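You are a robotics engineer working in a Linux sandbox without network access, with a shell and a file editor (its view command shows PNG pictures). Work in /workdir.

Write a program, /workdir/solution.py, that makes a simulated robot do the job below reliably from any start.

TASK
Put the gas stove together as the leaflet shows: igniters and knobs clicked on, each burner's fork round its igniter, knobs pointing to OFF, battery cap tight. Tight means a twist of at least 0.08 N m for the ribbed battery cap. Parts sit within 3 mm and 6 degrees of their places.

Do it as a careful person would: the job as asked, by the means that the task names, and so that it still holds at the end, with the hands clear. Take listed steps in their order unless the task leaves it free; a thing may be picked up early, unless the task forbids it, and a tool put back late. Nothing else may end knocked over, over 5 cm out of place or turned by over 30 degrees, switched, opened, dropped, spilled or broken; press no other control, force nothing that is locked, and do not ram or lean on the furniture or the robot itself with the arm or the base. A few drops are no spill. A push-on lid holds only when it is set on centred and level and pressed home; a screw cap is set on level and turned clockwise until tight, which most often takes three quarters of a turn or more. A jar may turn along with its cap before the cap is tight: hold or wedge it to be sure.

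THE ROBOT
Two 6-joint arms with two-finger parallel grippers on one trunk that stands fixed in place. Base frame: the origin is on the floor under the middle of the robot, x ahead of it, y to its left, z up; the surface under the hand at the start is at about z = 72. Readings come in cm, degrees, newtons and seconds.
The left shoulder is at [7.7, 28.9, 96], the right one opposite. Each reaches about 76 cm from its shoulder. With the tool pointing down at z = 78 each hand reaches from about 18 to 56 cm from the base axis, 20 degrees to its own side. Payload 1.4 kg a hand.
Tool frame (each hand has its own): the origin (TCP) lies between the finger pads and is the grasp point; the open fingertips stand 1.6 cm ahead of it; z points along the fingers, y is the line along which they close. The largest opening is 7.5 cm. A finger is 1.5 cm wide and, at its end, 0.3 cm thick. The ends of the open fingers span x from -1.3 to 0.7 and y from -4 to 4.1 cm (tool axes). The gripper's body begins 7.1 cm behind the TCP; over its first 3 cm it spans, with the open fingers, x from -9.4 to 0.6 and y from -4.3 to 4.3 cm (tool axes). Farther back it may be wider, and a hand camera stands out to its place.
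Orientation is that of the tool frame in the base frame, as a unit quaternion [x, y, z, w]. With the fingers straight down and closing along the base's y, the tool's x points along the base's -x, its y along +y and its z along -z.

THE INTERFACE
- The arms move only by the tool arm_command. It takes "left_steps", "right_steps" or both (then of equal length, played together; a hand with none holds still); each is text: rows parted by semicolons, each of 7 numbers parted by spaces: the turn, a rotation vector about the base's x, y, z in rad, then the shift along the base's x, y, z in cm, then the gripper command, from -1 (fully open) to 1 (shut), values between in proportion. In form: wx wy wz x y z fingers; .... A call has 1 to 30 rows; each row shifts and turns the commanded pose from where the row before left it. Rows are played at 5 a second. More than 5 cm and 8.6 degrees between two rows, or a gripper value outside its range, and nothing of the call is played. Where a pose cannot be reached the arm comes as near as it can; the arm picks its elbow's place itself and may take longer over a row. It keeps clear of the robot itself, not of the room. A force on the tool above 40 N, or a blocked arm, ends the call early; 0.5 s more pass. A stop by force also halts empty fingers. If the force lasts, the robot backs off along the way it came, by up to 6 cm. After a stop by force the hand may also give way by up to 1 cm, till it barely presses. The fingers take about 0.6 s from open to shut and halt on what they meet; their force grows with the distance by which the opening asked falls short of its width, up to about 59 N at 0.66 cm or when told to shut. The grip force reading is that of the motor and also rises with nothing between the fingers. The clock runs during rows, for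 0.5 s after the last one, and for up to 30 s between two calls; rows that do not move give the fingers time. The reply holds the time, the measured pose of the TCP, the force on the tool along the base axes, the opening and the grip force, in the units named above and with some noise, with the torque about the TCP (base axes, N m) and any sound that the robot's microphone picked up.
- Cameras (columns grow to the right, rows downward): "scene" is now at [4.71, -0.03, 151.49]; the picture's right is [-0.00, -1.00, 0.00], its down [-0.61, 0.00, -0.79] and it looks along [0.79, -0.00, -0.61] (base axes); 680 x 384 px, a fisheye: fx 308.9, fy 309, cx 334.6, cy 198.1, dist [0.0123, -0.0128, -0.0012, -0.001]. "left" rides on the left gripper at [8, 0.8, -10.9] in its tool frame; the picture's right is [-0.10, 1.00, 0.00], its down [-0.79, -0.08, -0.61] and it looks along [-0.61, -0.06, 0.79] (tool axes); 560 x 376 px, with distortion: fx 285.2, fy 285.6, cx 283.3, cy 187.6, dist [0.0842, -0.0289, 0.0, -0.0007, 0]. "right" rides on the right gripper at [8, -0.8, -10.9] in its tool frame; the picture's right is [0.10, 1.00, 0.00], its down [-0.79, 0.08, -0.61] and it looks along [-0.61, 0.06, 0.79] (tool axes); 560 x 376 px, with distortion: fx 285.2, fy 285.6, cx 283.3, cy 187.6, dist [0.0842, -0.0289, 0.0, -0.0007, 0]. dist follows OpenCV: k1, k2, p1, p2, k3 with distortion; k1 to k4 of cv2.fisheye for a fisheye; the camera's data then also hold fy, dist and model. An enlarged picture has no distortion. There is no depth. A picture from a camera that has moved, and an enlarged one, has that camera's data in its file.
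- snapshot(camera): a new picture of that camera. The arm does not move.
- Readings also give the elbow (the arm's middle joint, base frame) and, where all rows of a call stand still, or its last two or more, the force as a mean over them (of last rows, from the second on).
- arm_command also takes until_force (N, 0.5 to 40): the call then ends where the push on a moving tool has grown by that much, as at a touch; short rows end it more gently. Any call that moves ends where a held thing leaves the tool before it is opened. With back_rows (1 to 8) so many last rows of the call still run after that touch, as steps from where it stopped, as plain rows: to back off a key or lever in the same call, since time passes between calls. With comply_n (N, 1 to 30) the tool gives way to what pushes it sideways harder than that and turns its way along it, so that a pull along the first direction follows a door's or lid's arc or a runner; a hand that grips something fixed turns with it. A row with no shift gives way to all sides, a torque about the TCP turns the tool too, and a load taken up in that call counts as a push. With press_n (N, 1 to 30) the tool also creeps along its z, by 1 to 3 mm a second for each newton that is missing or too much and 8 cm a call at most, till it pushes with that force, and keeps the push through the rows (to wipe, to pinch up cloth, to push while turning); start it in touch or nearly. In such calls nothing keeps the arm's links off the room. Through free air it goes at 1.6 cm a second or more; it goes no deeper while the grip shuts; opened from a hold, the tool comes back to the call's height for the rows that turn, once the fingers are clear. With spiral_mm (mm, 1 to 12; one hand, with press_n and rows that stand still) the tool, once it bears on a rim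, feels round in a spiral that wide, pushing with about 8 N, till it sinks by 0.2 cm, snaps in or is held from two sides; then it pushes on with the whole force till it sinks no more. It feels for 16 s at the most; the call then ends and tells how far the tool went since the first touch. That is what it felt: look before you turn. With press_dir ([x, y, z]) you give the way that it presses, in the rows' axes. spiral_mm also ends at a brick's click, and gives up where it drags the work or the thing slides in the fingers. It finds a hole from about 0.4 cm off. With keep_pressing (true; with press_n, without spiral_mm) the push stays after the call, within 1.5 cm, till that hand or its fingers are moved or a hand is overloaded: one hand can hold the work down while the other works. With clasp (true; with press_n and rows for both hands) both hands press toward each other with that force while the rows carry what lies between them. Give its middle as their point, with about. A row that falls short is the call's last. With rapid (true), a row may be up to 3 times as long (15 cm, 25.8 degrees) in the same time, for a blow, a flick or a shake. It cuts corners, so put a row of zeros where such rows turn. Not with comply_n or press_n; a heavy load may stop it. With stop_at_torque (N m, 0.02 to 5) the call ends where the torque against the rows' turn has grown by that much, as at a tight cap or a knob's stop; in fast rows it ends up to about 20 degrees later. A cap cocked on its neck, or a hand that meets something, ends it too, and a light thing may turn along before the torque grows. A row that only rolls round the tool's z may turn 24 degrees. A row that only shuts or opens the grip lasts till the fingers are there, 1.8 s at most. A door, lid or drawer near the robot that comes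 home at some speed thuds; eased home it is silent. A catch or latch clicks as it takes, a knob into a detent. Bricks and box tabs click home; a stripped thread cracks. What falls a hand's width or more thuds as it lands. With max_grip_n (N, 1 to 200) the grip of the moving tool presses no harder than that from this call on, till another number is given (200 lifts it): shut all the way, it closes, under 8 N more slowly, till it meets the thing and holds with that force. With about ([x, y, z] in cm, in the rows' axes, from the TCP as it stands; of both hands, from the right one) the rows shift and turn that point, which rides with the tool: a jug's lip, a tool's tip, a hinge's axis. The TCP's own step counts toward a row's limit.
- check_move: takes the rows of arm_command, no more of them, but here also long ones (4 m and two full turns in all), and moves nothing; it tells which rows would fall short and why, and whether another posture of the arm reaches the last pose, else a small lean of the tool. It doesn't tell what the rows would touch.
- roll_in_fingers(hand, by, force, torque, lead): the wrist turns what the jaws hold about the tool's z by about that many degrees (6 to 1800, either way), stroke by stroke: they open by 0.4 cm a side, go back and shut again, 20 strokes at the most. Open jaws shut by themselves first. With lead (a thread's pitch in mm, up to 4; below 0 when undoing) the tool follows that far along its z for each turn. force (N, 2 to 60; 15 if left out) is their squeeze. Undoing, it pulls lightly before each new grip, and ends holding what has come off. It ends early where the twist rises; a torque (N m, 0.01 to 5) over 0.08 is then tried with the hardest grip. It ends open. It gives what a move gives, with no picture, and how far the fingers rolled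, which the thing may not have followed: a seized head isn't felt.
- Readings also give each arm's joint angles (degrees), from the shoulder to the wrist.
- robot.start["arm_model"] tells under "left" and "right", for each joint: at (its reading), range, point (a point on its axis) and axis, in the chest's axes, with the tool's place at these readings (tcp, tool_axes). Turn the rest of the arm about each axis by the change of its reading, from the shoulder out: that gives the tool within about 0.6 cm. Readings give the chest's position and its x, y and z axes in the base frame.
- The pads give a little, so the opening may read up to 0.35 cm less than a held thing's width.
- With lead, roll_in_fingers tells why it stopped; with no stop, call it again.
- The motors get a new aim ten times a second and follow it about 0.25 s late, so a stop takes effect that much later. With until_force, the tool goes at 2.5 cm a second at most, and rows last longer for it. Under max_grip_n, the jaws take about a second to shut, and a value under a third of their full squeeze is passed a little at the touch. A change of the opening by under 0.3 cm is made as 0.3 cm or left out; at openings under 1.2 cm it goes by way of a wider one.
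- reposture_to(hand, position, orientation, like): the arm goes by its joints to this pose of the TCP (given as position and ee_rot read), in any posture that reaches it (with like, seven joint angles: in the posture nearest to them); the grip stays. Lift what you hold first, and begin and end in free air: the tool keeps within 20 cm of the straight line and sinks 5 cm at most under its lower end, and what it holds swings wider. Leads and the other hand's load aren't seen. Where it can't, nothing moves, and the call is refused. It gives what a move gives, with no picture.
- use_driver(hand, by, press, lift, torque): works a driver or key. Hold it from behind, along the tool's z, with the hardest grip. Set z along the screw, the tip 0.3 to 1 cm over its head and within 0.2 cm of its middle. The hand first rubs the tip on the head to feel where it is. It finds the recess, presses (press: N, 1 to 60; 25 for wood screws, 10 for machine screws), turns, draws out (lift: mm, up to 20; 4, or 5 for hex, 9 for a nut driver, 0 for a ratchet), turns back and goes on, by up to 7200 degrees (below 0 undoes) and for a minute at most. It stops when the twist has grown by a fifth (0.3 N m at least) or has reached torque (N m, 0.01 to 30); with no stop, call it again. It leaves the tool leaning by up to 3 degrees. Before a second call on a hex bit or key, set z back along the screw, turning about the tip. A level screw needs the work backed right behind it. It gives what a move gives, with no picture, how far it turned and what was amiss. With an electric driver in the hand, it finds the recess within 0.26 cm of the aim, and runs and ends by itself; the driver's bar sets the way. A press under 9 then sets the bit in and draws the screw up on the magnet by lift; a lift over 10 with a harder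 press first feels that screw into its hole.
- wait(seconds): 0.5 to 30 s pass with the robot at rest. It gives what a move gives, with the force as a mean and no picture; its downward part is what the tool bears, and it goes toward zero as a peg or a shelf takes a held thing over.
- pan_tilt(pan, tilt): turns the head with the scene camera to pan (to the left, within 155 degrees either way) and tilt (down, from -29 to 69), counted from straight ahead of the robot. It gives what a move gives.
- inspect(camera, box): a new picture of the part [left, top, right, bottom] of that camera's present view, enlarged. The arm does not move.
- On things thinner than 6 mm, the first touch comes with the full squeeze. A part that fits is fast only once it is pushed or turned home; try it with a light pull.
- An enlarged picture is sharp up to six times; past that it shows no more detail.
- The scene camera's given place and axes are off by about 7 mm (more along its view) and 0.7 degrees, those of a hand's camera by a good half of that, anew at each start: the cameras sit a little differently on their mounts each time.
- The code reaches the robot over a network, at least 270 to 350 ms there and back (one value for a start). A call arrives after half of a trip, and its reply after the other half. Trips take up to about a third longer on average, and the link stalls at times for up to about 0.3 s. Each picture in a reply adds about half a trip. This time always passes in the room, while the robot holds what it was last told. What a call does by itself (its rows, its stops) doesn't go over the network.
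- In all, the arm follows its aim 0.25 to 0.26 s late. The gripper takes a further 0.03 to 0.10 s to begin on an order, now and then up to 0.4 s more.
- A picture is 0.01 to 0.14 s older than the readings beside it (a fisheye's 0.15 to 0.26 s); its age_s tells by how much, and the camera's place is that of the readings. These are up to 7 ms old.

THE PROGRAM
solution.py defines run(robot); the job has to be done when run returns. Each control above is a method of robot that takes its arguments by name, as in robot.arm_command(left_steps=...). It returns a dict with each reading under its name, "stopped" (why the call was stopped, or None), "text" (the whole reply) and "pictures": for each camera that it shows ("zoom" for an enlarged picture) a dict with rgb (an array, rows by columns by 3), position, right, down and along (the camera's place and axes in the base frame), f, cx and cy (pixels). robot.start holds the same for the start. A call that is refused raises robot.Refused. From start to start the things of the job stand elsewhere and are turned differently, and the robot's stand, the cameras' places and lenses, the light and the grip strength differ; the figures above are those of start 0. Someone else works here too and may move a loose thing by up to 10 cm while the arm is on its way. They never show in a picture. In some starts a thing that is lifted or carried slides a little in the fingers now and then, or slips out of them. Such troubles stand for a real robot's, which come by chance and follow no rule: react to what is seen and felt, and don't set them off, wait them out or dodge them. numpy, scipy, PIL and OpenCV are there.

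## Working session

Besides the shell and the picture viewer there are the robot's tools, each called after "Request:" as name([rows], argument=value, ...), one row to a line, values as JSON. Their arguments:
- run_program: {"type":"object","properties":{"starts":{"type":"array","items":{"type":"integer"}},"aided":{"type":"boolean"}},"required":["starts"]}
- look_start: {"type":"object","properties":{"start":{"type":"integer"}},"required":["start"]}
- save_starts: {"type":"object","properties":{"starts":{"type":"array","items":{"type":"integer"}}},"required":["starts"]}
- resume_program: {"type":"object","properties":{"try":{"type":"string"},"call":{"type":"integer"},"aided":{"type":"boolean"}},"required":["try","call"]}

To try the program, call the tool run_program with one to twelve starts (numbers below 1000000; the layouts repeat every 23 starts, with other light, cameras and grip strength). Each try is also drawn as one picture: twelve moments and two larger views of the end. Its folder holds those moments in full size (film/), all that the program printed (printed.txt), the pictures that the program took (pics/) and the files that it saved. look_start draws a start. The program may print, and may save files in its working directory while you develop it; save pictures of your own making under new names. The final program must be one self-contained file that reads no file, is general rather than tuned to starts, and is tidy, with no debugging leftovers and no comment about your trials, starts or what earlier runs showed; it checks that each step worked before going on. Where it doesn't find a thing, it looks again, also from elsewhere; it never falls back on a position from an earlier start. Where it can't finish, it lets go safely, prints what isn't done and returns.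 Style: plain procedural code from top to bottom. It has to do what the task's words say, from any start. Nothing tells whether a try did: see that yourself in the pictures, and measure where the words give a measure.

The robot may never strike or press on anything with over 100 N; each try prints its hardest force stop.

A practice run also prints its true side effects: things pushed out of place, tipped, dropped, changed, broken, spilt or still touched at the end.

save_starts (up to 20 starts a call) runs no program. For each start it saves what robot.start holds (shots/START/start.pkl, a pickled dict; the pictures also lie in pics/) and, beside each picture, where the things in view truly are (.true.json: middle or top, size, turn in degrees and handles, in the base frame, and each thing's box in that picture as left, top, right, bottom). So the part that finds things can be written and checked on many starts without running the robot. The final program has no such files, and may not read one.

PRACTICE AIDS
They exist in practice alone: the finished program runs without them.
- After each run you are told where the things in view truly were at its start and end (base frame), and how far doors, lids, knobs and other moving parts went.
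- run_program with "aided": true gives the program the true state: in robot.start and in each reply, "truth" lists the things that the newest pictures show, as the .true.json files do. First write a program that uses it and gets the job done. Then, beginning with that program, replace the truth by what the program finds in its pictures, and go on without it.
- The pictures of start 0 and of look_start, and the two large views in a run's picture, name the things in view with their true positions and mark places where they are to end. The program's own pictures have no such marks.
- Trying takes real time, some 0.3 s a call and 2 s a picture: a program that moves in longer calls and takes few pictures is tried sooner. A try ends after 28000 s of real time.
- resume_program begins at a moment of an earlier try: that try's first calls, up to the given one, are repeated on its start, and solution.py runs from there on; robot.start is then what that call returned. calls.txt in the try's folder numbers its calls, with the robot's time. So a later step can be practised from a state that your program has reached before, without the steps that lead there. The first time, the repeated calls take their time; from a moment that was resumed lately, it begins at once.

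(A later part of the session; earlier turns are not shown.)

View /tmp/m.png

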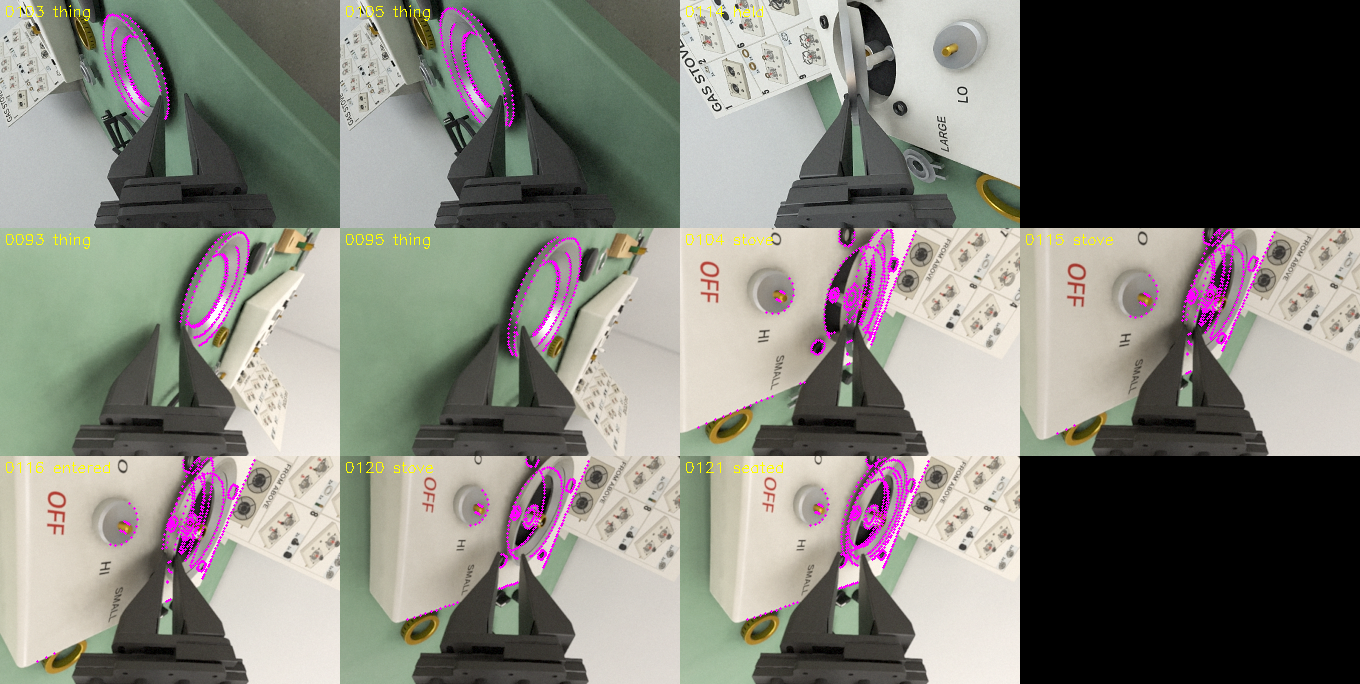

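```bash
cd /workdir; ls; wc -l src/*.py; ls runs | tail -20; cat dev/build.py
```

```text
dev
pics
runs
shots
solution.py
src
start0
   72 src/a_base.py
   88 src/b_shape.py
  162 src/c_parts.py
  141 src/d_vision.py
  158 src/e_find.py
  287 src/f_arm.py
  152 src/g_see.py
  150 src/h_plan.py
  229 src/i_handle.py
   87 src/z_run.py
 1526 total
016_start0
017_start0
018_start0
019_start0
020_start0
020_start1
020_start3
020_start8
021_start0
021_start1
021_start3
021_start8
022_start0
022_start1
022_start3
022_start7
023_start0
023_start1
023_start3
023_start7
"""build.py [--final] [--from RUN CALL] [--level N] [--tail file] [NAME=value ...]"""
import sys,glob,base64,os,re
a=sys.argv[1:];os.chdir('/workdir')
parts=[open(f).read().rstrip('\n')+'\n\n\n' for f in sorted(glob.glob('src/[a-z]_*.py'))]
text=''.join(parts).rstrip('\n')+'\n'
if '--final' in a:
    text=''.join(l for l in text.splitlines(True) if not l.rstrip().endswith('# dev'))
else:
    res=None
    if '--from' in a:
        i=a.index('--from');d=glob.glob('runs/%03d_*'%int(a[i+1])+(a[i+3] if len(a)>i+3 and a[i+3].startswith('start') else ''))[0];res=base64.b64encode(open(d+'/state%04d.pkl'%int(a[i+2]),'rb').read())
    lv=int(a[a.index('--level')+1]) if '--level' in a else 1
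    import pickle
    if not os.path.exists('dev/keys.txt'):
        K={}
        for s in range(20):
            d=pickle.load(open(f'shots/{s}/start.pkl','rb'));K[round(d['left_position'][1]+d['right_position'][0],2)]=s
        open('dev/keys.txt','w').write(repr(K))
    text+='\nKEYS='+open('dev/keys.txt').read()
    text+='\n\nLEVEL=%d\nRESUME=%r\nUNTIL=99\n'%(lv,res)+''.join(x+'\n' for x in a if re.match(r'^[A-Z_]+=',x))+open('dev/harness.py').read()
    if '--tail' in a: text+='\n'+open('dev/'+a[a.index('--tail')+1]).read()
import dis,builtins,types
def codes(c):
    yield c
    for k in c.co_consts:
        if isinstance(k,types.CodeType): yield from codes(k)
C=compile(text,'solution.py','exec');defined={i.argval for i in dis.get_instructions(C) if i.opname in('STORE_NAME','STORE_GLOBAL')}|set(dir(builtins))
used={i.argval for c in codes(C) for i in dis.get_instructions(c) if i.opname in('LOAD_GLOBAL','LOAD_NAME')}-{'__name__'}
assert not used-defined,used-defined
if '--final' in a: print('unused',defined-used-set(dir(builtins)))
open('solution.py','w').write(text);print('built',len(text.splitlines()),'lines')
```

```bash
cd /workdir; cat src/a_base.py src/b_shape.py src/c_parts.py
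```

```text
"""Assemble the gas stove in the order of its leaflet. Lengths are in cm and angles in degrees."""
import cv2
import numpy as np
from scipy.spatial.transform import Rotation

UP = np.array([0., 0., 1.])
TABLE = 72.
SIDE = {'left': 1, 'right': -1}


class Setback(Exception):
    """A step did not go as it should."""


# ---------------------------------------------------------------- frames

def turn(vector):
    return Rotation.from_rotvec(np.radians(vector)).as_matrix()


def turn_of(R):
    return np.degrees(Rotation.from_matrix(R).as_rotvec())


def frame(position=(0, 0, 0), R=np.eye(3)):
    T = np.eye(4)
    T[:3, :3], T[:3, 3] = R, position
    return T


def upright(position, yaw=0.):
    return frame(position, turn(UP * yaw))


def inverse(T):
    return frame(-T[:3, :3].T @ T[:3, 3], T[:3, :3].T)


def apply(T, points):
    return np.asarray(points, float) @ T[:3, :3].T + T[:3, 3]


def twist(x, pivot=np.zeros(3)):
    """The motion that turns by x[:3] about the pivot and shifts by x[3:]."""
    R = turn(x[:3])
    return frame(pivot - R @ pivot + x[3:], R)


def twist_of(T, pivot=np.zeros(3)):
    return np.r_[turn_of(T[:3, :3]), apply(T, pivot) - pivot]


def yaw_of(T):
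    return np.degrees(np.arctan2(T[1, 0], T[0, 0]))


def lean_of(T):
    return np.degrees(np.arccos(np.clip(T[2, 2], -1, 1)))


def wrap(angle, period=360):
    return (angle + period / 2) % period - period / 2


def length(vector):
    return np.linalg.norm(vector, axis=-1)


def spread(*deviations):
    return np.diag(np.square(np.array(deviations, float)))


# ---------------------------------------------------------------- shapes

GRAIN = .02


def raster(polygon):
    """A polygon as a bitmap, slightly shrunk so that its own edges never hide behind it."""
    polygon = np.array(polygon, float)
    corner = polygon.min(0) - .2
    cells = np.round((polygon - corner) / GRAIN).astype(np.int32)
    bitmap = np.zeros(cells.max(0)[::-1] + 10, np.uint8)
    cv2.fillPoly(bitmap, [cells], 1)
    return corner, cv2.erode(bitmap, np.ones((5, 5))) > 0


def make_shape(colour, radius, height, profile=None, plates=(), rings=(), walls=(), lines=(), period=0, axes=((0, 0),)):
    """profile: (r, z) polygon turned about each of the axes; plates: ((a, z) polygon, half thickness, yaw, offset).
    rings (x, y, r, z, side), walls (x, y, r, z0, z1) and lines (start, end, side) are the edges that pictures show.
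    A side of 1 or -1 keeps an edge only where it faces toward or away from the eye. Of a black shape
    only the outline shows, and its painted lines, whose side is None."""
    step = np.clip(radius / 14, .12, .5)
    points, tangents, sides = [], [], []
    for x, y, r, z, side in rings:
        a = np.linspace(0, 2 * np.pi, max(20, int(2 * np.pi * r / step)), endpoint=False)
        points.append(np.c_[x + r * np.cos(a), y + r * np.sin(a), z + 0 * a])
        tangents.append(np.c_[-np.sin(a), np.cos(a), 0 * a])
        sides += [side] * len(a)
    for start, end, side in lines:
        along = np.subtract(end, start)
        count = max(2, int(length(along) / step))
        points.append(start + np.outer((np.arange(count) + .5) / count, along))
        tangents.append(np.tile(along / length(along), (count, 1)))
        sides += [side] * count
    return dict(colour=colour, radius=radius, height=height, period=period, walls=walls, axes=axes,
                points=np.vstack(points), tangents=np.vstack(tangents),
                sides=np.array([side or 0 for side in sides]), painted=np.array([side is None for side in sides]),
                profile=profile and raster(profile),
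                plates=[(raster(polygon), half, turn(UP * yaw), offset) for polygon, half, yaw, offset in plates])


def lookup(bitmap, a, z):
    corner, cells = bitmap
    return cells[np.clip(((z - corner[1]) / GRAIN + .5).astype(int), 0, cells.shape[0] - 1),
                 np.clip(((a - corner[0]) / GRAIN + .5).astype(int), 0, cells.shape[1] - 1)]


def inside(shape, points):
    hit = (points[..., 2] > 0) & (points[..., 2] < shape['height']) & (length(points[..., :2]) < shape['radius'] + 2)
    near = points[hit]
    solid = np.zeros(len(near), bool)
    for axis in shape['axes'] if shape['profile'] else ():
        solid |= lookup(shape['profile'], length(near[:, :2] - axis), near[:, 2])
    for bitmap, half, R, offset in shape['plates']:
        local = near @ R
        solid |= (np.abs(local[:, 1] - offset) < half - .04) & lookup(bitmap, local[:, 0], local[:, 2])
    hit[hit] = solid
    return hit


def blocked(shape, points, eye, sense=1):
    """Whether the shape lies between the points and the eye (sense 1) or behind the points (sense -1)."""
    rays = eye - points
    rays *= sense / length(rays)[:, None]
    steps = np.r_[np.arange(.12, 2, .1), np.arange(2, 17, .25)]
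    return inside(shape, points[:, None] + steps[:, None] * rays[:, None]).any(1)


def edges(shape, eye):
    """Points and tangents of the edges that an eye sees, in the shape's frame."""
    away = (eye - shape['points'])[:, :2]
    facing = np.sum(np.cross(shape['tangents'], UP)[:, :2] * away, 1) / length(away)
    keep = (shape['sides'] == 0) | (shape['sides'] * facing > .15)
    points, tangents = [shape['points'][keep]], [shape['tangents'][keep]]
    for x, y, r, z0, z1 in shape['walls']:
        away = eye[:2] - (x, y)
        z = np.linspace(z0, z1, max(2, int((z1 - z0) / .12)) + 2)[1:-1]
        for sense in (1, -1):
            a = np.arctan2(away[1], away[0]) + sense * np.arccos(min(1, r / length(away)))
            points.append(np.c_[x + r * np.cos(a) + 0 * z, y + r * np.sin(a) + 0 * z, z])
            tangents.append(np.tile(UP, (len(z), 1)))
    points, tangents = np.vstack(points), np.vstack(tangents)
    seen = ~blocked(shape, points, eye)
    if shape['colour'] == 'black':
        painted = np.r_[shape['painted'][keep], np.zeros(len(points) - keep.sum(), bool)]
        seen &= painted | ~blocked(shape, points, eye, -1)
    return points[seen], tangents[seen]


def centred(*items):
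    return [(0, 0, *item) for item in items]


def box(a0, a1, z0, z1):
    return [(a0, z0), (a1, z0), (a1, z1), (a0, z1)]


def path(corners, side=0):
    return [(start, end, side) for start, end in zip(corners, corners[1:])]


def plate_edges(outline, half, yaw):
    lines = [line for y in (half, -half) for line in path([(a, y, z) for a, z in outline])]
    lines += [((a, -half, z), (a, half, z), 0) for a, z in outline[1:-1]]
    return [(turn(UP * yaw) @ start, turn(UP * yaw) @ end, side) for start, end, side in lines]


# The stove's frame: x to its right, y to its back, the origin on the table under its middle.
TOP, BURNER_X, BURNER_Y, PANEL_Y, FOOT = 6.2, 10., 3.72, -8.088, 5.55
IGNITER_Y = {-1: BURNER_Y - 3.76, 1: BURNER_Y - 3.165}


def stove_shape():
    rings = [(0, PANEL_Y, 1.035, TOP, 1), (0, PANEL_Y, 1.035, TOP + .74, -1)]
    walls = [(0, PANEL_Y, 1.035, TOP + .1, TOP + .64)]
    for side in (-1, 1):
        x, y = side * BURNER_X, BURNER_Y
        rings += [(x, y, 5.966, TOP, 0), (x, y, 5.966, 3.2, -1), (x, y, 1.613, 5.155, 0), (x, y, .955, 5.005, 0),
                  (x, IGNITER_Y[side], .807, 4.765, 0), (x, IGNITER_Y[side], .34, 4.665, 0),
                  (x, PANEL_Y, 1.455, TOP + .71, -1)]
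        walls.append((x, PANEL_Y, .3, TOP + .9, TOP + 1.6))
        for foot in [(x + a, y + b, .778) for a in (-FOOT, FOOT) for b in (-FOOT, FOOT)]:
            rings += [(*foot, TOP, 1), (*foot, TOP + .455, -1)]
            walls.append((*foot, TOP + .05, TOP + .4))
    rim = path([(20.39, -12, 6.1), (20.39, 12, 6.1)], -1) + path([(19, 13, 6.1), (-19, 13, 6.1)], -1)
    rim += path([(-20.39, 12, 6.1), (-20.39, -12, 6.1)], -1)
    well = [(0, 0), (9.2, 0), (9.2, TOP), (5.97, TOP), (5.97, 3.2), (1.61, 3.2), (1.61, 5.15), (1.1, 5.15), (1.1, 3), (0, 3)]
    return make_shape('light', 23, TOP, well, [(box(-20.4, 20.4, 0, TOP), 5, 0, -8)], rings, walls, rim, 360,
                      ((-BURNER_X, BURNER_Y), (BURNER_X, BURNER_Y)))


def head_shape(r):
    tip, fork = -1.36 - r, []
    for a, b in ((.625, 1.085), (-.625, -1.085)):
        fork += path([(a, .1 - r, 2.3), (a, tip, 2.3), (a, tip, 1.58), (b, tip, 1.58), (b, tip, 2.3), (b, .3 - r, 2.3)])
        fork += path([(a, tip, 2.3), (b, tip, 2.3)])
    profile = [(.93, 0), (1.5, 0), (1.5, 1.5), (r, 1.5), (r, 2.3), (r - .78, 2.3), (r - .78, 2.68), (r - .88, 2.8),
               (r - 1.165, 2.8), (r - 1.165, 2.3), (.93, 2.3)]
    rings = centred((r, 2.3, 0), (r, 1.5, 1), (1.5, 0, 1), (r - 1.165, 2.8, 0), (.93, 2.3, 0), (r - .78, 2.3, 1))
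    return make_shape('light', r, 2.8, profile, [(box(r - .3, -tip, 1.58, 2.3), .23, -90, y) for y in (.855, -.855)],
                      rings, centred((r, 1.5, 2.3), (1.5, 0, 1.5)), fork, 360)


def flame_ring_shape(r):
    return make_shape('brass', r, 1.3, box(r - .57, r, 0, 1.3), walls=centred((r, 0, 1.26)),
                      rings=centred((r - .04, 1.3, -1), (r, 1.26, 1), (r, 0, 1), (r - .56, 1.3, 1), (r - .57, 0, -1)))


def cap_shape(r):
    return make_shape('black', r, 1.5, [(0, 0), (r - .9, 0), (r - .9, .5), (r, .5), (r, 1.25), (0, 1.5)],
                      rings=centred((r, 1.25, 0), (r, .5, 0)), walls=centred((r, .5, 1.25)))


def knob_shape():
    fin = [(-1.59, .92), (-1.59, 2.6), (1.59, 2.6), (1.59, .92)]
    pointer = path([(.17, -1.5, 2.61), (.17, -.14, 2.61), (-.17, -.14, 2.61), (-.17, -1.5, 2.61)], None)
    pointer += [((x, -1.62, 1.2), (x, -1.62, 2.45), None) for x in (.17, -.17)]
    return make_shape('black', 1.785, 2.6, box(0, 1.785, 0, .92), [(box(-1.59, 1.59, .5, 2.6), .45, 90, 0)],
                      centred((1.785, 0, 0), (1.785, .92, 0)), centred((1.785, 0, .92)),
                      plate_edges(fin, .45, 90) + pointer, 360)


def support_shape():
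    prong = [(8.24, 2.38), (8.24, 4.9), (2.22, 4.9), (2.22, 4.07), (7.21, 4.07), (7.21, 2.38)]
    yaws = (45, 135, 225, 315)
    plates = [(outline, half, yaw, 0) for yaw in yaws for outline, half in ((prong, .284), (box(7.52, 8.18, 0, 2), .33))]
    return make_shape('black', 8.27, 4.9, box(7.37, 8.274, 1.75, 2.38), plates,
                      centred(*[(r, z, 0) for r in (7.37, 8.274) for z in (1.75, 2.38)]),
                      [(x, y, .39, .3, 1.75) for x in (-FOOT, FOOT) for y in (-FOOT, FOOT)],
                      [line for yaw in yaws for line in plate_edges(prong, .284, yaw)], 90)


def fingers_shape(opening):
    outline = [(-4.32, .167, -2.54), (-.84, 0, 1.48), (.47, 0, 1.56), (.47, .29, 1.56), (.47, .77, -1.1), (.47, 1.59, -3.04)]
    return make_shape('light', 1, 0, lines=[line for side in (1, -1) for line in
                                            path([(x, side * (opening / 2 + y), z) for x, y, z in outline])])


RACK_CORNERS = [(-12, -2), (12, -2), (12, 2), (-12, 2), (-12, -2)]
SHAPES = {
    'stove': stove_shape(),
    'rack': make_shape('brass', 11, 2, plates=[(box(-12, 12, 0, 2), 2, 0, 0)], period=180,
                       lines=path([(*c, 1.97) for c in RACK_CORNERS]) + path([(*c, 0) for c in RACK_CORNERS], 1)),
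    'igniter': make_shape('light', .5, 4.8, [(0, 0), (.3, 0), (.3, 1.03), (.5, 1.03), (.5, 3.9), (.3, 4.3), (.1, 4.3),
                                             (.1, 4.8), (0, 4.8)],
                          rings=centred((.17, .03, 1), (.518, 1.03, 1), (.3, 4.345, 0), (.1, 4.83, -1)),
                          walls=centred((.3, .25, 1.03), (.518, 1.03, 3.9), (.1, 4.4, 4.8))),
    'mixer tube': make_shape('brass', .9, 4, box(.66, .9, 0, 4), walls=centred((.9, .1, 3.9)),
                             rings=centred((.88, 3.97, -1), (.66, 4, 0), (.9, .1, 1))),
    'battery': make_shape('brass', .7, 5, box(0, .7, 0, 4.85), walls=centred((.7, 0, 4.85)),
                          rings=centred((.7, 4.85, 0), (.7, 3.2, 1), (.7, 0, 1))),
    'drip ring': make_shape('light', 6.8, 1.8, [(4.58, 0), (5.9, 0), (5.9, 1.1), (6.8, 1.1), (6.8, 1.8), (6.48, 1.8), (4.58, .3)],
                            rings=centred((4.58, 0, -1), (4.58, .29, 0), (5.68, 1.15, -1), (6.79, 1.8, 0), (6.79, 1.09, 1))),
    'large burner head': head_shape(2.893), 'small burner head': head_shape(2.293),
    'large flame ring': flame_ring_shape(2.846), 'small flame ring': flame_ring_shape(2.246),
    'large burner cap': cap_shape(2.925), 'small burner cap': cap_shape(2.325),
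    'bezel': make_shape('light', 2.3, .8, [(1.51, 0), (2.28, 0), (2.28, .72), (2.2, .8), (1.59, .8), (1.51, .72)],
                        rings=centred((2.2, .8, 0), (2.28, .72, 1), (2.28, 0, 1), (1.59, .8, 0), (1.51, .72, -1), (1.51, 0, -1))),
    'knob': knob_shape(),
    'battery cap': make_shape('black', 1.5, 2.6, [(0, 0), (1.5, 0), (1.5, 2.14), (1.31, 2.6), (0, 2.6)],
                              rings=centred((1.5, 0, 0), (1.5, 2.14, 0), (1.31, 2.6, 0)), walls=centred((1.5, 0, 2.14))),
    'pan support': support_shape(),
}
ON_TABLE = ['rack', 'battery cap', *2 * ['drip ring', 'bezel', 'knob', 'pan support'],
            *[size + part for size in ('large ', 'small ') for part in ('burner head', 'flame ring', 'burner cap')]]
IN_RACK = [('mixer tube', (-10, 0, .6)), ('igniter', (-5, 0, 1)), ('battery', (0, 0, .6)), ('igniter', (5, 0, 1)),
           ('mixer tube', (10, 0, .6))]
# Convex pieces of a finger: x, z, and how far its inner and outer faces lie from the jaw's plane.
FINGER_PIECES = [[(-.86, 1.5, 0, .32), (.48, 1.58, 0, .32), (.48, -1.1, 0, .8), (-4.4, -2.5, .1, 1.9), (.48, -3, 0, 1.65)],
                 [(-4.4, -2.5, .1, 1.9), (.48, -3, 0, 1.65), (-9.9, -4, 0, 2.9), (-9.9, -8, 0, 2.9), (.6, -8, 0, 2.6)],
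                 [(x, z, -4, .6) for x in (-9.4, .6) for z in (-6.3, -9)]]


def handling(width, tip, rims=(), hover=1., weight=.3, grip=25, push=0, aim=.07, stop=0., steep=60, play=2.2, rests=False):
    """How a part is handled. tip: the fingertips' height over its bottom; rims: how high over its seat it meets a rim,
    and how low it must then get; hover: how high it must be to clear what it goes over; push: the force for a click;
    aim: the miss allowed; stop: how high over its seat it is let go; steep: the tool's greatest tilt;
    play: how much wider the fingers open; rests: whether the fingertips come to rest on something before they shut."""
    return dict(width=width, tip=tip, rims=rims, hover=hover, weight=weight, grip=grip, push=push, aim=aim, stop=stop,
                steep=steep, play=play, rests=rests or not tip)


HANDLING = {
    'igniter': handling(1., 1.9, [(.97, .55)], 3., .05, 45, 16, .05),
    'mixer tube': handling(1.8, 2.3, [(1.95, 1.5)], 3.8, .15),
    'drip ring': handling(.75, .5, [(1.1, .85)], 4.8, .6, 45, aim=.1, stop=.6, steep=0, play=1.1),
    'large burner head': handling(5.79, 0, [(2.05, 1.6)], 3.9, .8),
    'small burner head': handling(4.59, 0, [(2.05, 1.6)], 3.9, .5),
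    'large flame ring': handling(5.69, 0, [(.5, .25)], 2.4, .7),
    'small flame ring': handling(4.49, 0, [(.5, .25)], 2.4, .5),
    'large burner cap': handling(5.85, 0, [(.5, .75)], 2.4, .7, stop=.3),
    'small burner cap': handling(4.65, 0, [(.5, .75)], 2.4, .5, stop=.3),
    'bezel': handling(4.56, 0, [(.71, .35)], 2.9, .1),
    'battery': handling(1.4, 3.4, [(3.75, 3.3)], 5.6, .25, stop=.7),
    'knob': handling(1., .92, [(.8, .46)], 2.7, .15, 45, 16, steep=30, play=1.4, rests=True),
    'battery cap': handling(3., 1., [(2., 1.6), (.65, .95)], 3.8, .1, 15, stop=.65, steep=35),
    'pan support': handling(.57, 3.8, [(.45, .23)], 3., 3.2, 55, aim=.1),
}
# How parts are gripped that are only brought nearer.
FETCHING = {kind: part for kind, part in HANDLING.items() if not part['tip'] or kind == 'pan support'}
FETCHING.update({'knob': handling(3.57, 0, weight=.15, play=1.6), 'battery cap': handling(3., 1.4, weight=.1, grip=15)})


def seat_of(kind, side):
    """Where a part belongs in the stove's frame, on its left (side -1) or right (side 1)."""
    x = side * BURNER_X
    places = {'igniter': (x, IGNITER_Y.get(side), 3.8), 'tube': (x, BURNER_Y, 3.2), 'drip ring': (x, BURNER_Y, 5.1),
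              'head': (x, BURNER_Y, 5.16), 'flame ring': (x, BURNER_Y, 7.46), 'burner cap': (x, BURNER_Y, 8.26),
              'bezel': (x, PANEL_Y, TOP), 'knob': (x, PANEL_Y, 7.1), 'battery': (0, PANEL_Y, 3.19),
              'battery cap': (0, PANEL_Y, TOP), 'support': (x, BURNER_Y, TOP)}
    return next(frame(place) for name, place in places.items() if kind.endswith(name))
```

```bash
cd /workdir; cat src/d_vision.py src/e_find.py
```

```text
# ---------------------------------------------------------------- pictures

def read_picture(data):
    R = Rotation.from_matrix(np.column_stack([data['right'], data['down'], data['along']])).as_matrix()
    rgb = np.asarray(data['rgb'], np.float32)
    return dict(pose=frame(data['position'], R), focus=np.array([data['f'], data.get('fy', data['f'])]),
                middle=np.array([data['cx'], data['cy']]), dist=data.get('dist'), model=data.get('model'),
                rgb=cv2.GaussianBlur(rgb, (0, 0), .8), size=np.array(rgb.shape[1::-1]),
                raw=np.asarray(data['rgb'], np.uint8),  # dev
                hidden=np.zeros(rgb.shape[:2], np.uint8))


def lens(picture, points):
    """Pixels of points given in the camera's frame."""
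    xy = points[..., :2] / np.maximum(points[..., 2:], 1e-2)
    r2, k = np.sum(xy * xy, -1, keepdims=True), picture['dist']
    if picture['model'] == 'fisheye':
        r = np.sqrt(r2) + 1e-9
        t2 = np.arctan(r) ** 2
        xy = xy * np.sqrt(t2) * (1 + t2 * (k[0] + t2 * (k[1] + t2 * (k[2] + t2 * k[3])))) / r
    elif picture['model'] == 'radial':
        r2, p = np.minimum(r2, 2.2), np.array([k[3], k[2]])
        xy = xy * (1 + r2 * (k[0] + r2 * (k[1] + r2 * k[4])) + 2 * np.clip(xy @ p, -.01, .01)[..., None]) + r2 * p
    return xy * picture['focus'] + picture['middle']


def project(picture, points):
    return lens(picture, apply(inverse(picture['pose']), points))


def in_view(picture, pixels):
    cell = np.clip(pixels + .5, 0, picture['size'] - 1).astype(int)
    within = ((pixels > 3) & (pixels < picture['size'] - 4)).all(-1)
    return within & (picture['hidden'][cell[..., 1], cell[..., 0]] == 0)


def normals(picture, points, tangents):
    pixels = project(picture, points)
    along = project(picture, points + .01 * tangents) - pixels
    return pixels, along[:, ::-1] * (-1, 1) / (length(along)[:, None] + 1e-12)


def direction_of(across):
    return np.round(np.arctan2(across[:, 1], across[:, 0]) / (np.pi / 8)).astype(int) % 8


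def edge_maps(picture, blur):
    """How strongly each pixel lies on an edge, for eight directions of the edge's normal."""
    if 'edges' not in picture:
        gx, gy = (cv2.Sobel(picture['rgb'], cv2.CV_32F, *order) / 8 for order in ((1, 0), (0, 1)))
        xx, xy, yy = (gx * gx).sum(2), (gx * gy).sum(2), (gy * gy).sum(2)
        strength, angle = np.sqrt(xx + yy), np.arctan2(2 * xy, xx - yy) / 2
        strength = strength / (strength + 10)
        picture['edges'] = [np.where(picture['hidden'], .06, strength * np.cos(angle - k * np.pi / 8) ** 8)
                            .astype(np.float32) for k in range(8)]
    grow = np.ones((2 * int(blur / 2 + .5) + 1,) * 2)
    return np.array([cv2.GaussianBlur(cv2.dilate(layer, grow), (0, 0), blur * .7) for layer in picture['edges']])


def find_edges(picture, pixels, across, reach):
    """Along each normal, the offset of the best edge within reach, and whether there is one."""
    offsets = np.arange(-reach - 1, reach + 1.01, .5)
    line = (pixels[:, None] + offsets[:, None] * across[:, None]).astype(np.float32)
    colours = cv2.remap(picture['rgb'], line[..., 0], line[..., 1], cv2.INTER_CUBIC, borderMode=cv2.BORDER_REPLICATE)
    slope = length(colours[:, 2:] - colours[:, :-2])
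    before, here, after = slope[:, :-2], slope[:, 1:-1], slope[:, 2:]
    offsets = offsets[2:-2]
    merit = np.where((here > before) & (here >= after), here * np.exp(-.5 * (offsets / (.6 * reach)) ** 2), 0)
    best = np.arange(len(pixels)), merit.argmax(1)
    fine = .25 * (before - after)[best] / np.minimum((before - 2 * here + after)[best], -1e-6)
    return offsets[best[1]] + np.clip(fine, -.5, .5), (merit[best] > 2.5) & in_view(picture, pixels)


def visible_edges(picture, shape, T, others):
    eye = picture['pose'][:3, 3]
    points, tangents = edges(shape, apply(inverse(T), eye))
    points, tangents = apply(T, points), tangents @ T[:3, :3].T
    seen = apply(inverse(picture['pose']), points)[:, 2] > 3
    for other, place in others:
        seen &= ~blocked(other, apply(inverse(place), points), apply(inverse(place), eye))
    return points[seen], tangents[seen]


def search_pose(picture, points, tangents, doubt, pivot):
    """The motion, drawn from the doubt and narrowed in rounds, that best lays the points on the picture's edges."""
    random = np.random.default_rng(0)
    pixels, across = normals(picture, points, tangents)
    keep = np.flatnonzero((np.abs(pixels - picture['size'] / 2) < picture['size'] * .6).all(1))
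    if len(keep) < 12:
        return np.zeros(6)
    keep = random.permutation(keep)[:220]
    layer = direction_of(across[keep])
    root, weight, view = np.linalg.cholesky(doubt).T, np.linalg.inv(doubt), inverse(picture['pose'])
    tries, blur, scale = random.normal(size=(2000, 6)) @ root * 1.2, None, .4
    tries[0] = 0
    while True:
        moved = (points[keep] - pivot) @ turn(tries[:, :3]).transpose(0, 2, 1) + (pivot + tries[:, None, 3:])
        where = lens(picture, apply(view, moved))
        blur = np.clip(np.median(length(where - pixels[keep])) / 5, 2.5, 12) if blur is None else blur * .6
        cell = np.clip(where + .5, 0, picture['size'] - 1).astype(int)
        score = edge_maps(picture, blur)[layer, cell[..., 1], cell[..., 0]]
        score = np.where((np.abs(cell - where) < 1).all(-1), score, .06).mean(1)
        best = tries[np.argsort(.002 * np.sum(tries @ weight * tries, 1) - score)[:20]]
        if blur < 1.6:
            return best[0]
        tries = np.vstack([best, np.repeat(best, 45, 0) + random.normal(size=(900, 6)) @ root * scale])
        scale *= .5


def fit_pose(picture, shape, T, doubt, others=(), pivot=None, search=True):
    """Fit a shape's pose to the picture, from T with the given covariance of twists about the pivot.
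    Gives the pose, the share of its edges that the picture confirms, and the doubt that is left."""
    pivot = apply(T, UP * shape['height'] / 2) if pivot is None else pivot
    x, start = np.zeros(6), T
    if search:
        x = search_pose(picture, *visible_edges(picture, shape, T, others), doubt, pivot)
    zoom = np.clip(picture['focus'][0] / 600, 1, 1.6)
    # Blur and shading shift an outline slightly, so its size tells the distance only roughly.
    depth = np.r_[0, 0, 0, pivot - picture['pose'][:3, 3]] * .025 / max(shape['radius'], shape['height'] / 2)
    for reach in np.array([5, 3.5, 2.5, 2.5]) * zoom:
        T = twist(x, pivot) @ start
        if reach > 3 * zoom:
            points, tangents = visible_edges(picture, shape, T, others)
            points, tangents = apply(start @ inverse(T), points), tangents @ T[:3, :3] @ start[:3, :3].T
        if len(points) < 12:
            return start, 0., doubt
        pixels, across = normals(picture, apply(twist(x, pivot), points), tangents @ turn(x[:3]).T)
        offsets, found = find_edges(picture, pixels, across, reach)
        goal = pixels + offsets[:, None] * across
        for _ in range(3):
            misses = [np.sum((project(picture, apply(twist(x + dx, pivot), points)) - goal) * across, 1)[found]
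                      for dx in np.vstack([np.zeros(6), 1e-3 * np.eye(6)])]
            slopes = (np.array(misses[1:]) - misses[0]) / 1e-3
            trust = 1 / (1 + (misses[0] / (.25 * reach)) ** 2) / zoom ** 2
            information = slopes * trust @ slopes.T
            evidence = information @ x - slopes @ (trust * misses[0])
            x = np.linalg.solve(information + np.linalg.inv(doubt + np.outer(depth, depth)), evidence)
    share = np.sum(np.abs(misses[0]) < .8 * zoom) / max(in_view(picture, pixels).sum(), 25)
    x = doubt @ np.linalg.solve(doubt + np.outer(depth, depth), x)
    information = np.linalg.solve(np.eye(6) + information @ np.outer(depth, depth), information)
    return twist(x, pivot) @ start, share, np.linalg.inv(information + np.linalg.inv(doubt))
# ---------------------------------------------------------------- finding things

def colours(picture):
    """Masks of the table, and of light, black and brass things, judged against the table's own colour."""
    if 'colours' not in picture:
        rgb = picture['rgb'] + 2
        green = (rgb[..., 1] > 1.1 * rgb[..., 0]) & (rgb[..., 1] > 1.05 * rgb[..., 2])
        red, light, blue = np.log(rgb / np.median(rgb[green] if green.any() else rgb[0], 0)).transpose(2, 0, 1)
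        black, tinted = light < -.8, red - light > .11
        brass = tinted & (blue - red < -.55)
        picture['colours'] = dict(table=~black & ~tinted, black=black & ~brass, brass=brass, light=tinted & ~black & ~brass)
    return picture['colours']


def share_of(picture, colour, points):
    """The share of the points that show a colour; a point out of sight counts as a third."""
    pixels = project(picture, points)
    cell = np.clip(pixels + .5, 0, picture['size'] - 1).astype(int)
    return np.where(in_view(picture, pixels), colours(picture)[colour][cell[..., 1], cell[..., 0]], .33).mean(-1)


def samples(shape):
    """Points that show a shape's colour from above, and points in the air around it."""
    if 'body' not in shape:
        reach = shape['radius'] + 1.4
        points = np.random.default_rng(0).uniform((-reach, -reach, 0), (reach, reach, shape['height']), (60000, 3))
        solid = inside(shape, points)
        upper = ~inside(shape, points + UP * .2) & (points[:, 2] > .4 * shape['height'])
        shape['body'] = points[solid & (upper | (shape['colour'] == 'black'))][:70]
        beside = [inside(shape, points + .7 * np.array([np.cos(a), np.sin(a), 0])) for a in np.arange(8) * np.pi / 4]
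        shape['air'] = points[~solid & np.any(beside, 0)][:200]
    return shape['body'], shape['air']


def likeness(picture, kind, places, yaw):
    """From -1 to 1, how well the colours at these nearby places match a thing of this kind."""
    shape, R = SHAPES[kind], turn(UP * yaw)
    body, air = samples(shape)
    eye = (picture['pose'][:3, 3] - places.mean(0)) @ R
    air = air[~blocked(shape, air, eye) & ~blocked(shape, air, eye, -1)]
    return (share_of(picture, shape['colour'], places[:, None] + body @ R.T)
            + share_of(picture, 'table', places[:, None] + air @ R.T) - 1)


def table_grid(middle, reach, step):
    x, y = np.meshgrid(np.arange(-reach, reach, step), np.arange(-reach, reach, step))
    return np.c_[middle[0] + x.ravel(), middle[1] + y.ravel(), np.full(x.size, TABLE)]


def hide(picture, points, margin):
    """Leave out the part of a picture that lies within these points' outline."""
    points = apply(inverse(picture['pose']), points)
    if (points[:, 2] > 1).sum() > 2:
        hull = cv2.convexHull(np.clip(lens(picture, points[points[:, 2] > 1]), -9000, 9000).astype(np.int32))
        cv2.fillPoly(picture['hidden'], [hull], 1)
        cv2.polylines(picture['hidden'], [hull], True, 1, 2 * margin)
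        picture.pop('edges', None)


def pointer_contrast(picture, T):
    """How much brighter a knob's fin is on the side where its pointer should be."""
    line = np.array([(0, y, 2.6) for y in (-1.3, -.9, -.5, .5, .9, 1.3)])
    cell = np.clip(project(picture, apply(T, line)) + .5, 0, picture['size'] - 1).astype(int)
    brightness = picture['rgb'][cell[:, 1], cell[:, 0], 1]
    return np.log((brightness[:3].mean() + 5) / (brightness[3:].mean() + 5))


def find_fork(picture, kind, T):
    """A burner head's pose, turned so that its fork lies on the picture's edges and on a light colour."""
    along, maps = -SHAPES[kind]['radius'] - np.linspace(.15, 1.3, 6), edge_maps(picture, 1.5)
    prongs, gaps, sides = ([(x, y, 2.3) for x in across for y in along]
                           for across in ((-.85, .85), (-1.6, 0, 1.6), (-1.08, -.62, .62, 1.08)))
    poses, merits = [T @ upright((0, 0, 0), yaw) for yaw in range(0, 360, 3)], []
    for pose in poses:
        pixels, across = normals(picture, apply(pose, sides), pose[:3, 1])
        cell = np.clip(pixels + .5, 0, picture['size'] - 1).astype(int)
        light = share_of(picture, 'light', apply(pose, prongs)) - share_of(picture, 'light', apply(pose, gaps)) / 2
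        merits.append(maps[direction_of(across), cell[:, 1], cell[:, 0]].mean() + light / 2)
    return poses[np.argmax(merits)]


def fit_thing(picture, kind, T, doubt, others=()):
    """As fit_pose, for a loose thing whose fork or pointer may lie another way than T has it."""
    fit = fit_pose(picture, SHAPES[kind], T, doubt, others)
    if kind.endswith('head'):
        turned = find_fork(picture, kind, fit[0])
        if abs(wrap(yaw_of(turned) - yaw_of(fit[0]))) > 5:
            return fit_pose(picture, SHAPES[kind], upright((*turned[:2, 3], T[2, 3]), yaw_of(turned)), doubt / 4, others)
    if kind == 'knob':
        turned = fit_pose(picture, SHAPES[kind], T @ upright((0, 0, 0), 180), doubt, others)
        return max(fit, turned, key=lambda fit: fit[1] + np.clip(pointer_contrast(picture, fit[0]) - 1.2, -1, .1))
    return fit


def refine(picture, kind, place, yaw):
    """The merit and the pose of a thing that stands near a place."""
    T, share, _ = fit_thing(picture, kind, upright(place, yaw), spread(.2, .2, 15, .4, .4, .1))
    pointer = np.clip(pointer_contrast(picture, T) - 1.2, -1, .1) if kind == 'knob' else 0
    return share + likeness(picture, kind, T[None, :3, 3], yaw_of(T))[0] + pointer, T


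def sightings(picture, kind, grid, count):
    """Likely poses of things of a kind on the table, each with its merit."""
    shape, found = SHAPES[kind], []
    step = {'rack': 6, 'pan support': 15}.get(kind, 30)
    for yaw in np.arange(0, 180 if kind == 'knob' else shape['period'] or 1, step):
        body, air = (points @ turn(UP * yaw).T for points in samples(shape))
        places = grid[share_of(picture, shape['colour'], grid[:, None] + body[:3]) > .3]
        places = places[share_of(picture, shape['colour'], places[:, None] + body[:12]) > .5]
        places = places[share_of(picture, 'table', places[:, None] + air[:16]) > .2]
        cells = np.round(places[:, :2] / (.14 * (picture['pose'][2, 3] - TABLE))) @ (1, 1000)
        for cell in np.unique(cells):
            near = places[cells == cell]
            found += [(merit, place, yaw) for merit, place in zip(likeness(picture, kind, near, yaw), near) if merit > .4]
    chosen = []
    for merit, place, yaw in sorted(found, key=lambda item: -item[0]):
        if len(chosen) < count and all(length(place - other[:3, 3]) > shape['radius'] + 1.5 for _, other in chosen):
            chosen.append(refine(picture, kind, place, yaw))
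    return chosen


def find_things(pictures, wanted, grid):
    """Poses of the wanted kinds (a list, with repeats) among the grid's places. Big things are found first
    and then left out of the pictures, so that no piece of them passes for a small thing."""
    things, wanted = [], list(wanted)
    for least, most in ((4, 99), (2, 4), (0, 2)):
        kinds = {kind for kind in wanted if least < SHAPES[kind]['radius'] <= most}
        found = []
        for picture in pictures:
            places = grid[in_view(picture, project(picture, grid))]
            found += [(merit, kind, T) for kind in kinds
                      for merit, T in sightings(picture, kind, places, wanted.count(kind) + 1 + (most < 5))]
        for merit, kind, T in sorted(found, key=lambda item: -item[0]):
            free = all(length(T[:3, 3] - thing['pose'][:3, 3]) > 2.5 for thing in things)
            note('sighting', kind, merit, T[:3, 3], yaw_of(T), free and kind in wanted, level=2)  # dev
            if merit > 1.1 and kind in wanted and free:
                wanted.remove(kind)
                things.append(dict(kind=kind, pose=T))
                for picture in pictures:
                    hide(picture, apply(T, SHAPES[kind]['points']), 1)
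    return things


def find_stove(picture):
    """The stove's rough pose: a light top with two dark wells, and free table in front and at the sides."""
    top = [(x, y, TOP) for x in (-18.5, 0, 18.5) for y in (-11.5, -4, 3.7, 11.5)] + [(x, -4, TOP) for x in (-10, 10)]
    floor = [(x + a, BURNER_Y + b, 3.2) for x in (-10, 10) for a, b in ((-3, 1), (3, 1), (-2, 3.5), (2, 3.5))]
    around = [(x, y, TOP) for x in (-22.5, 22.5) for y in (-8, 0, 10)] + [(x, -14.5, 0) for x in (-18, -14, 14, 18)]
    grid, best = table_grid((50, 0), 80, 1.), (.5, None)
    grid = grid[share_of(picture, 'light', grid[:, None] + np.array(top)[5:7]) > .4]
    for yaw in range(-150, -29, 5):
        merit = sum(share_of(picture, colour, grid[:, None] + np.array(points) @ turn(UP * yaw).T)
                    for colour, points in (('light', top), ('black', floor), ('table', around))) / 3
        if len(grid) and merit.max() > best[0]:
            best = merit.max(), upright(grid[merit > merit.max() - .01].mean(0), yaw)
    return best[1]
```

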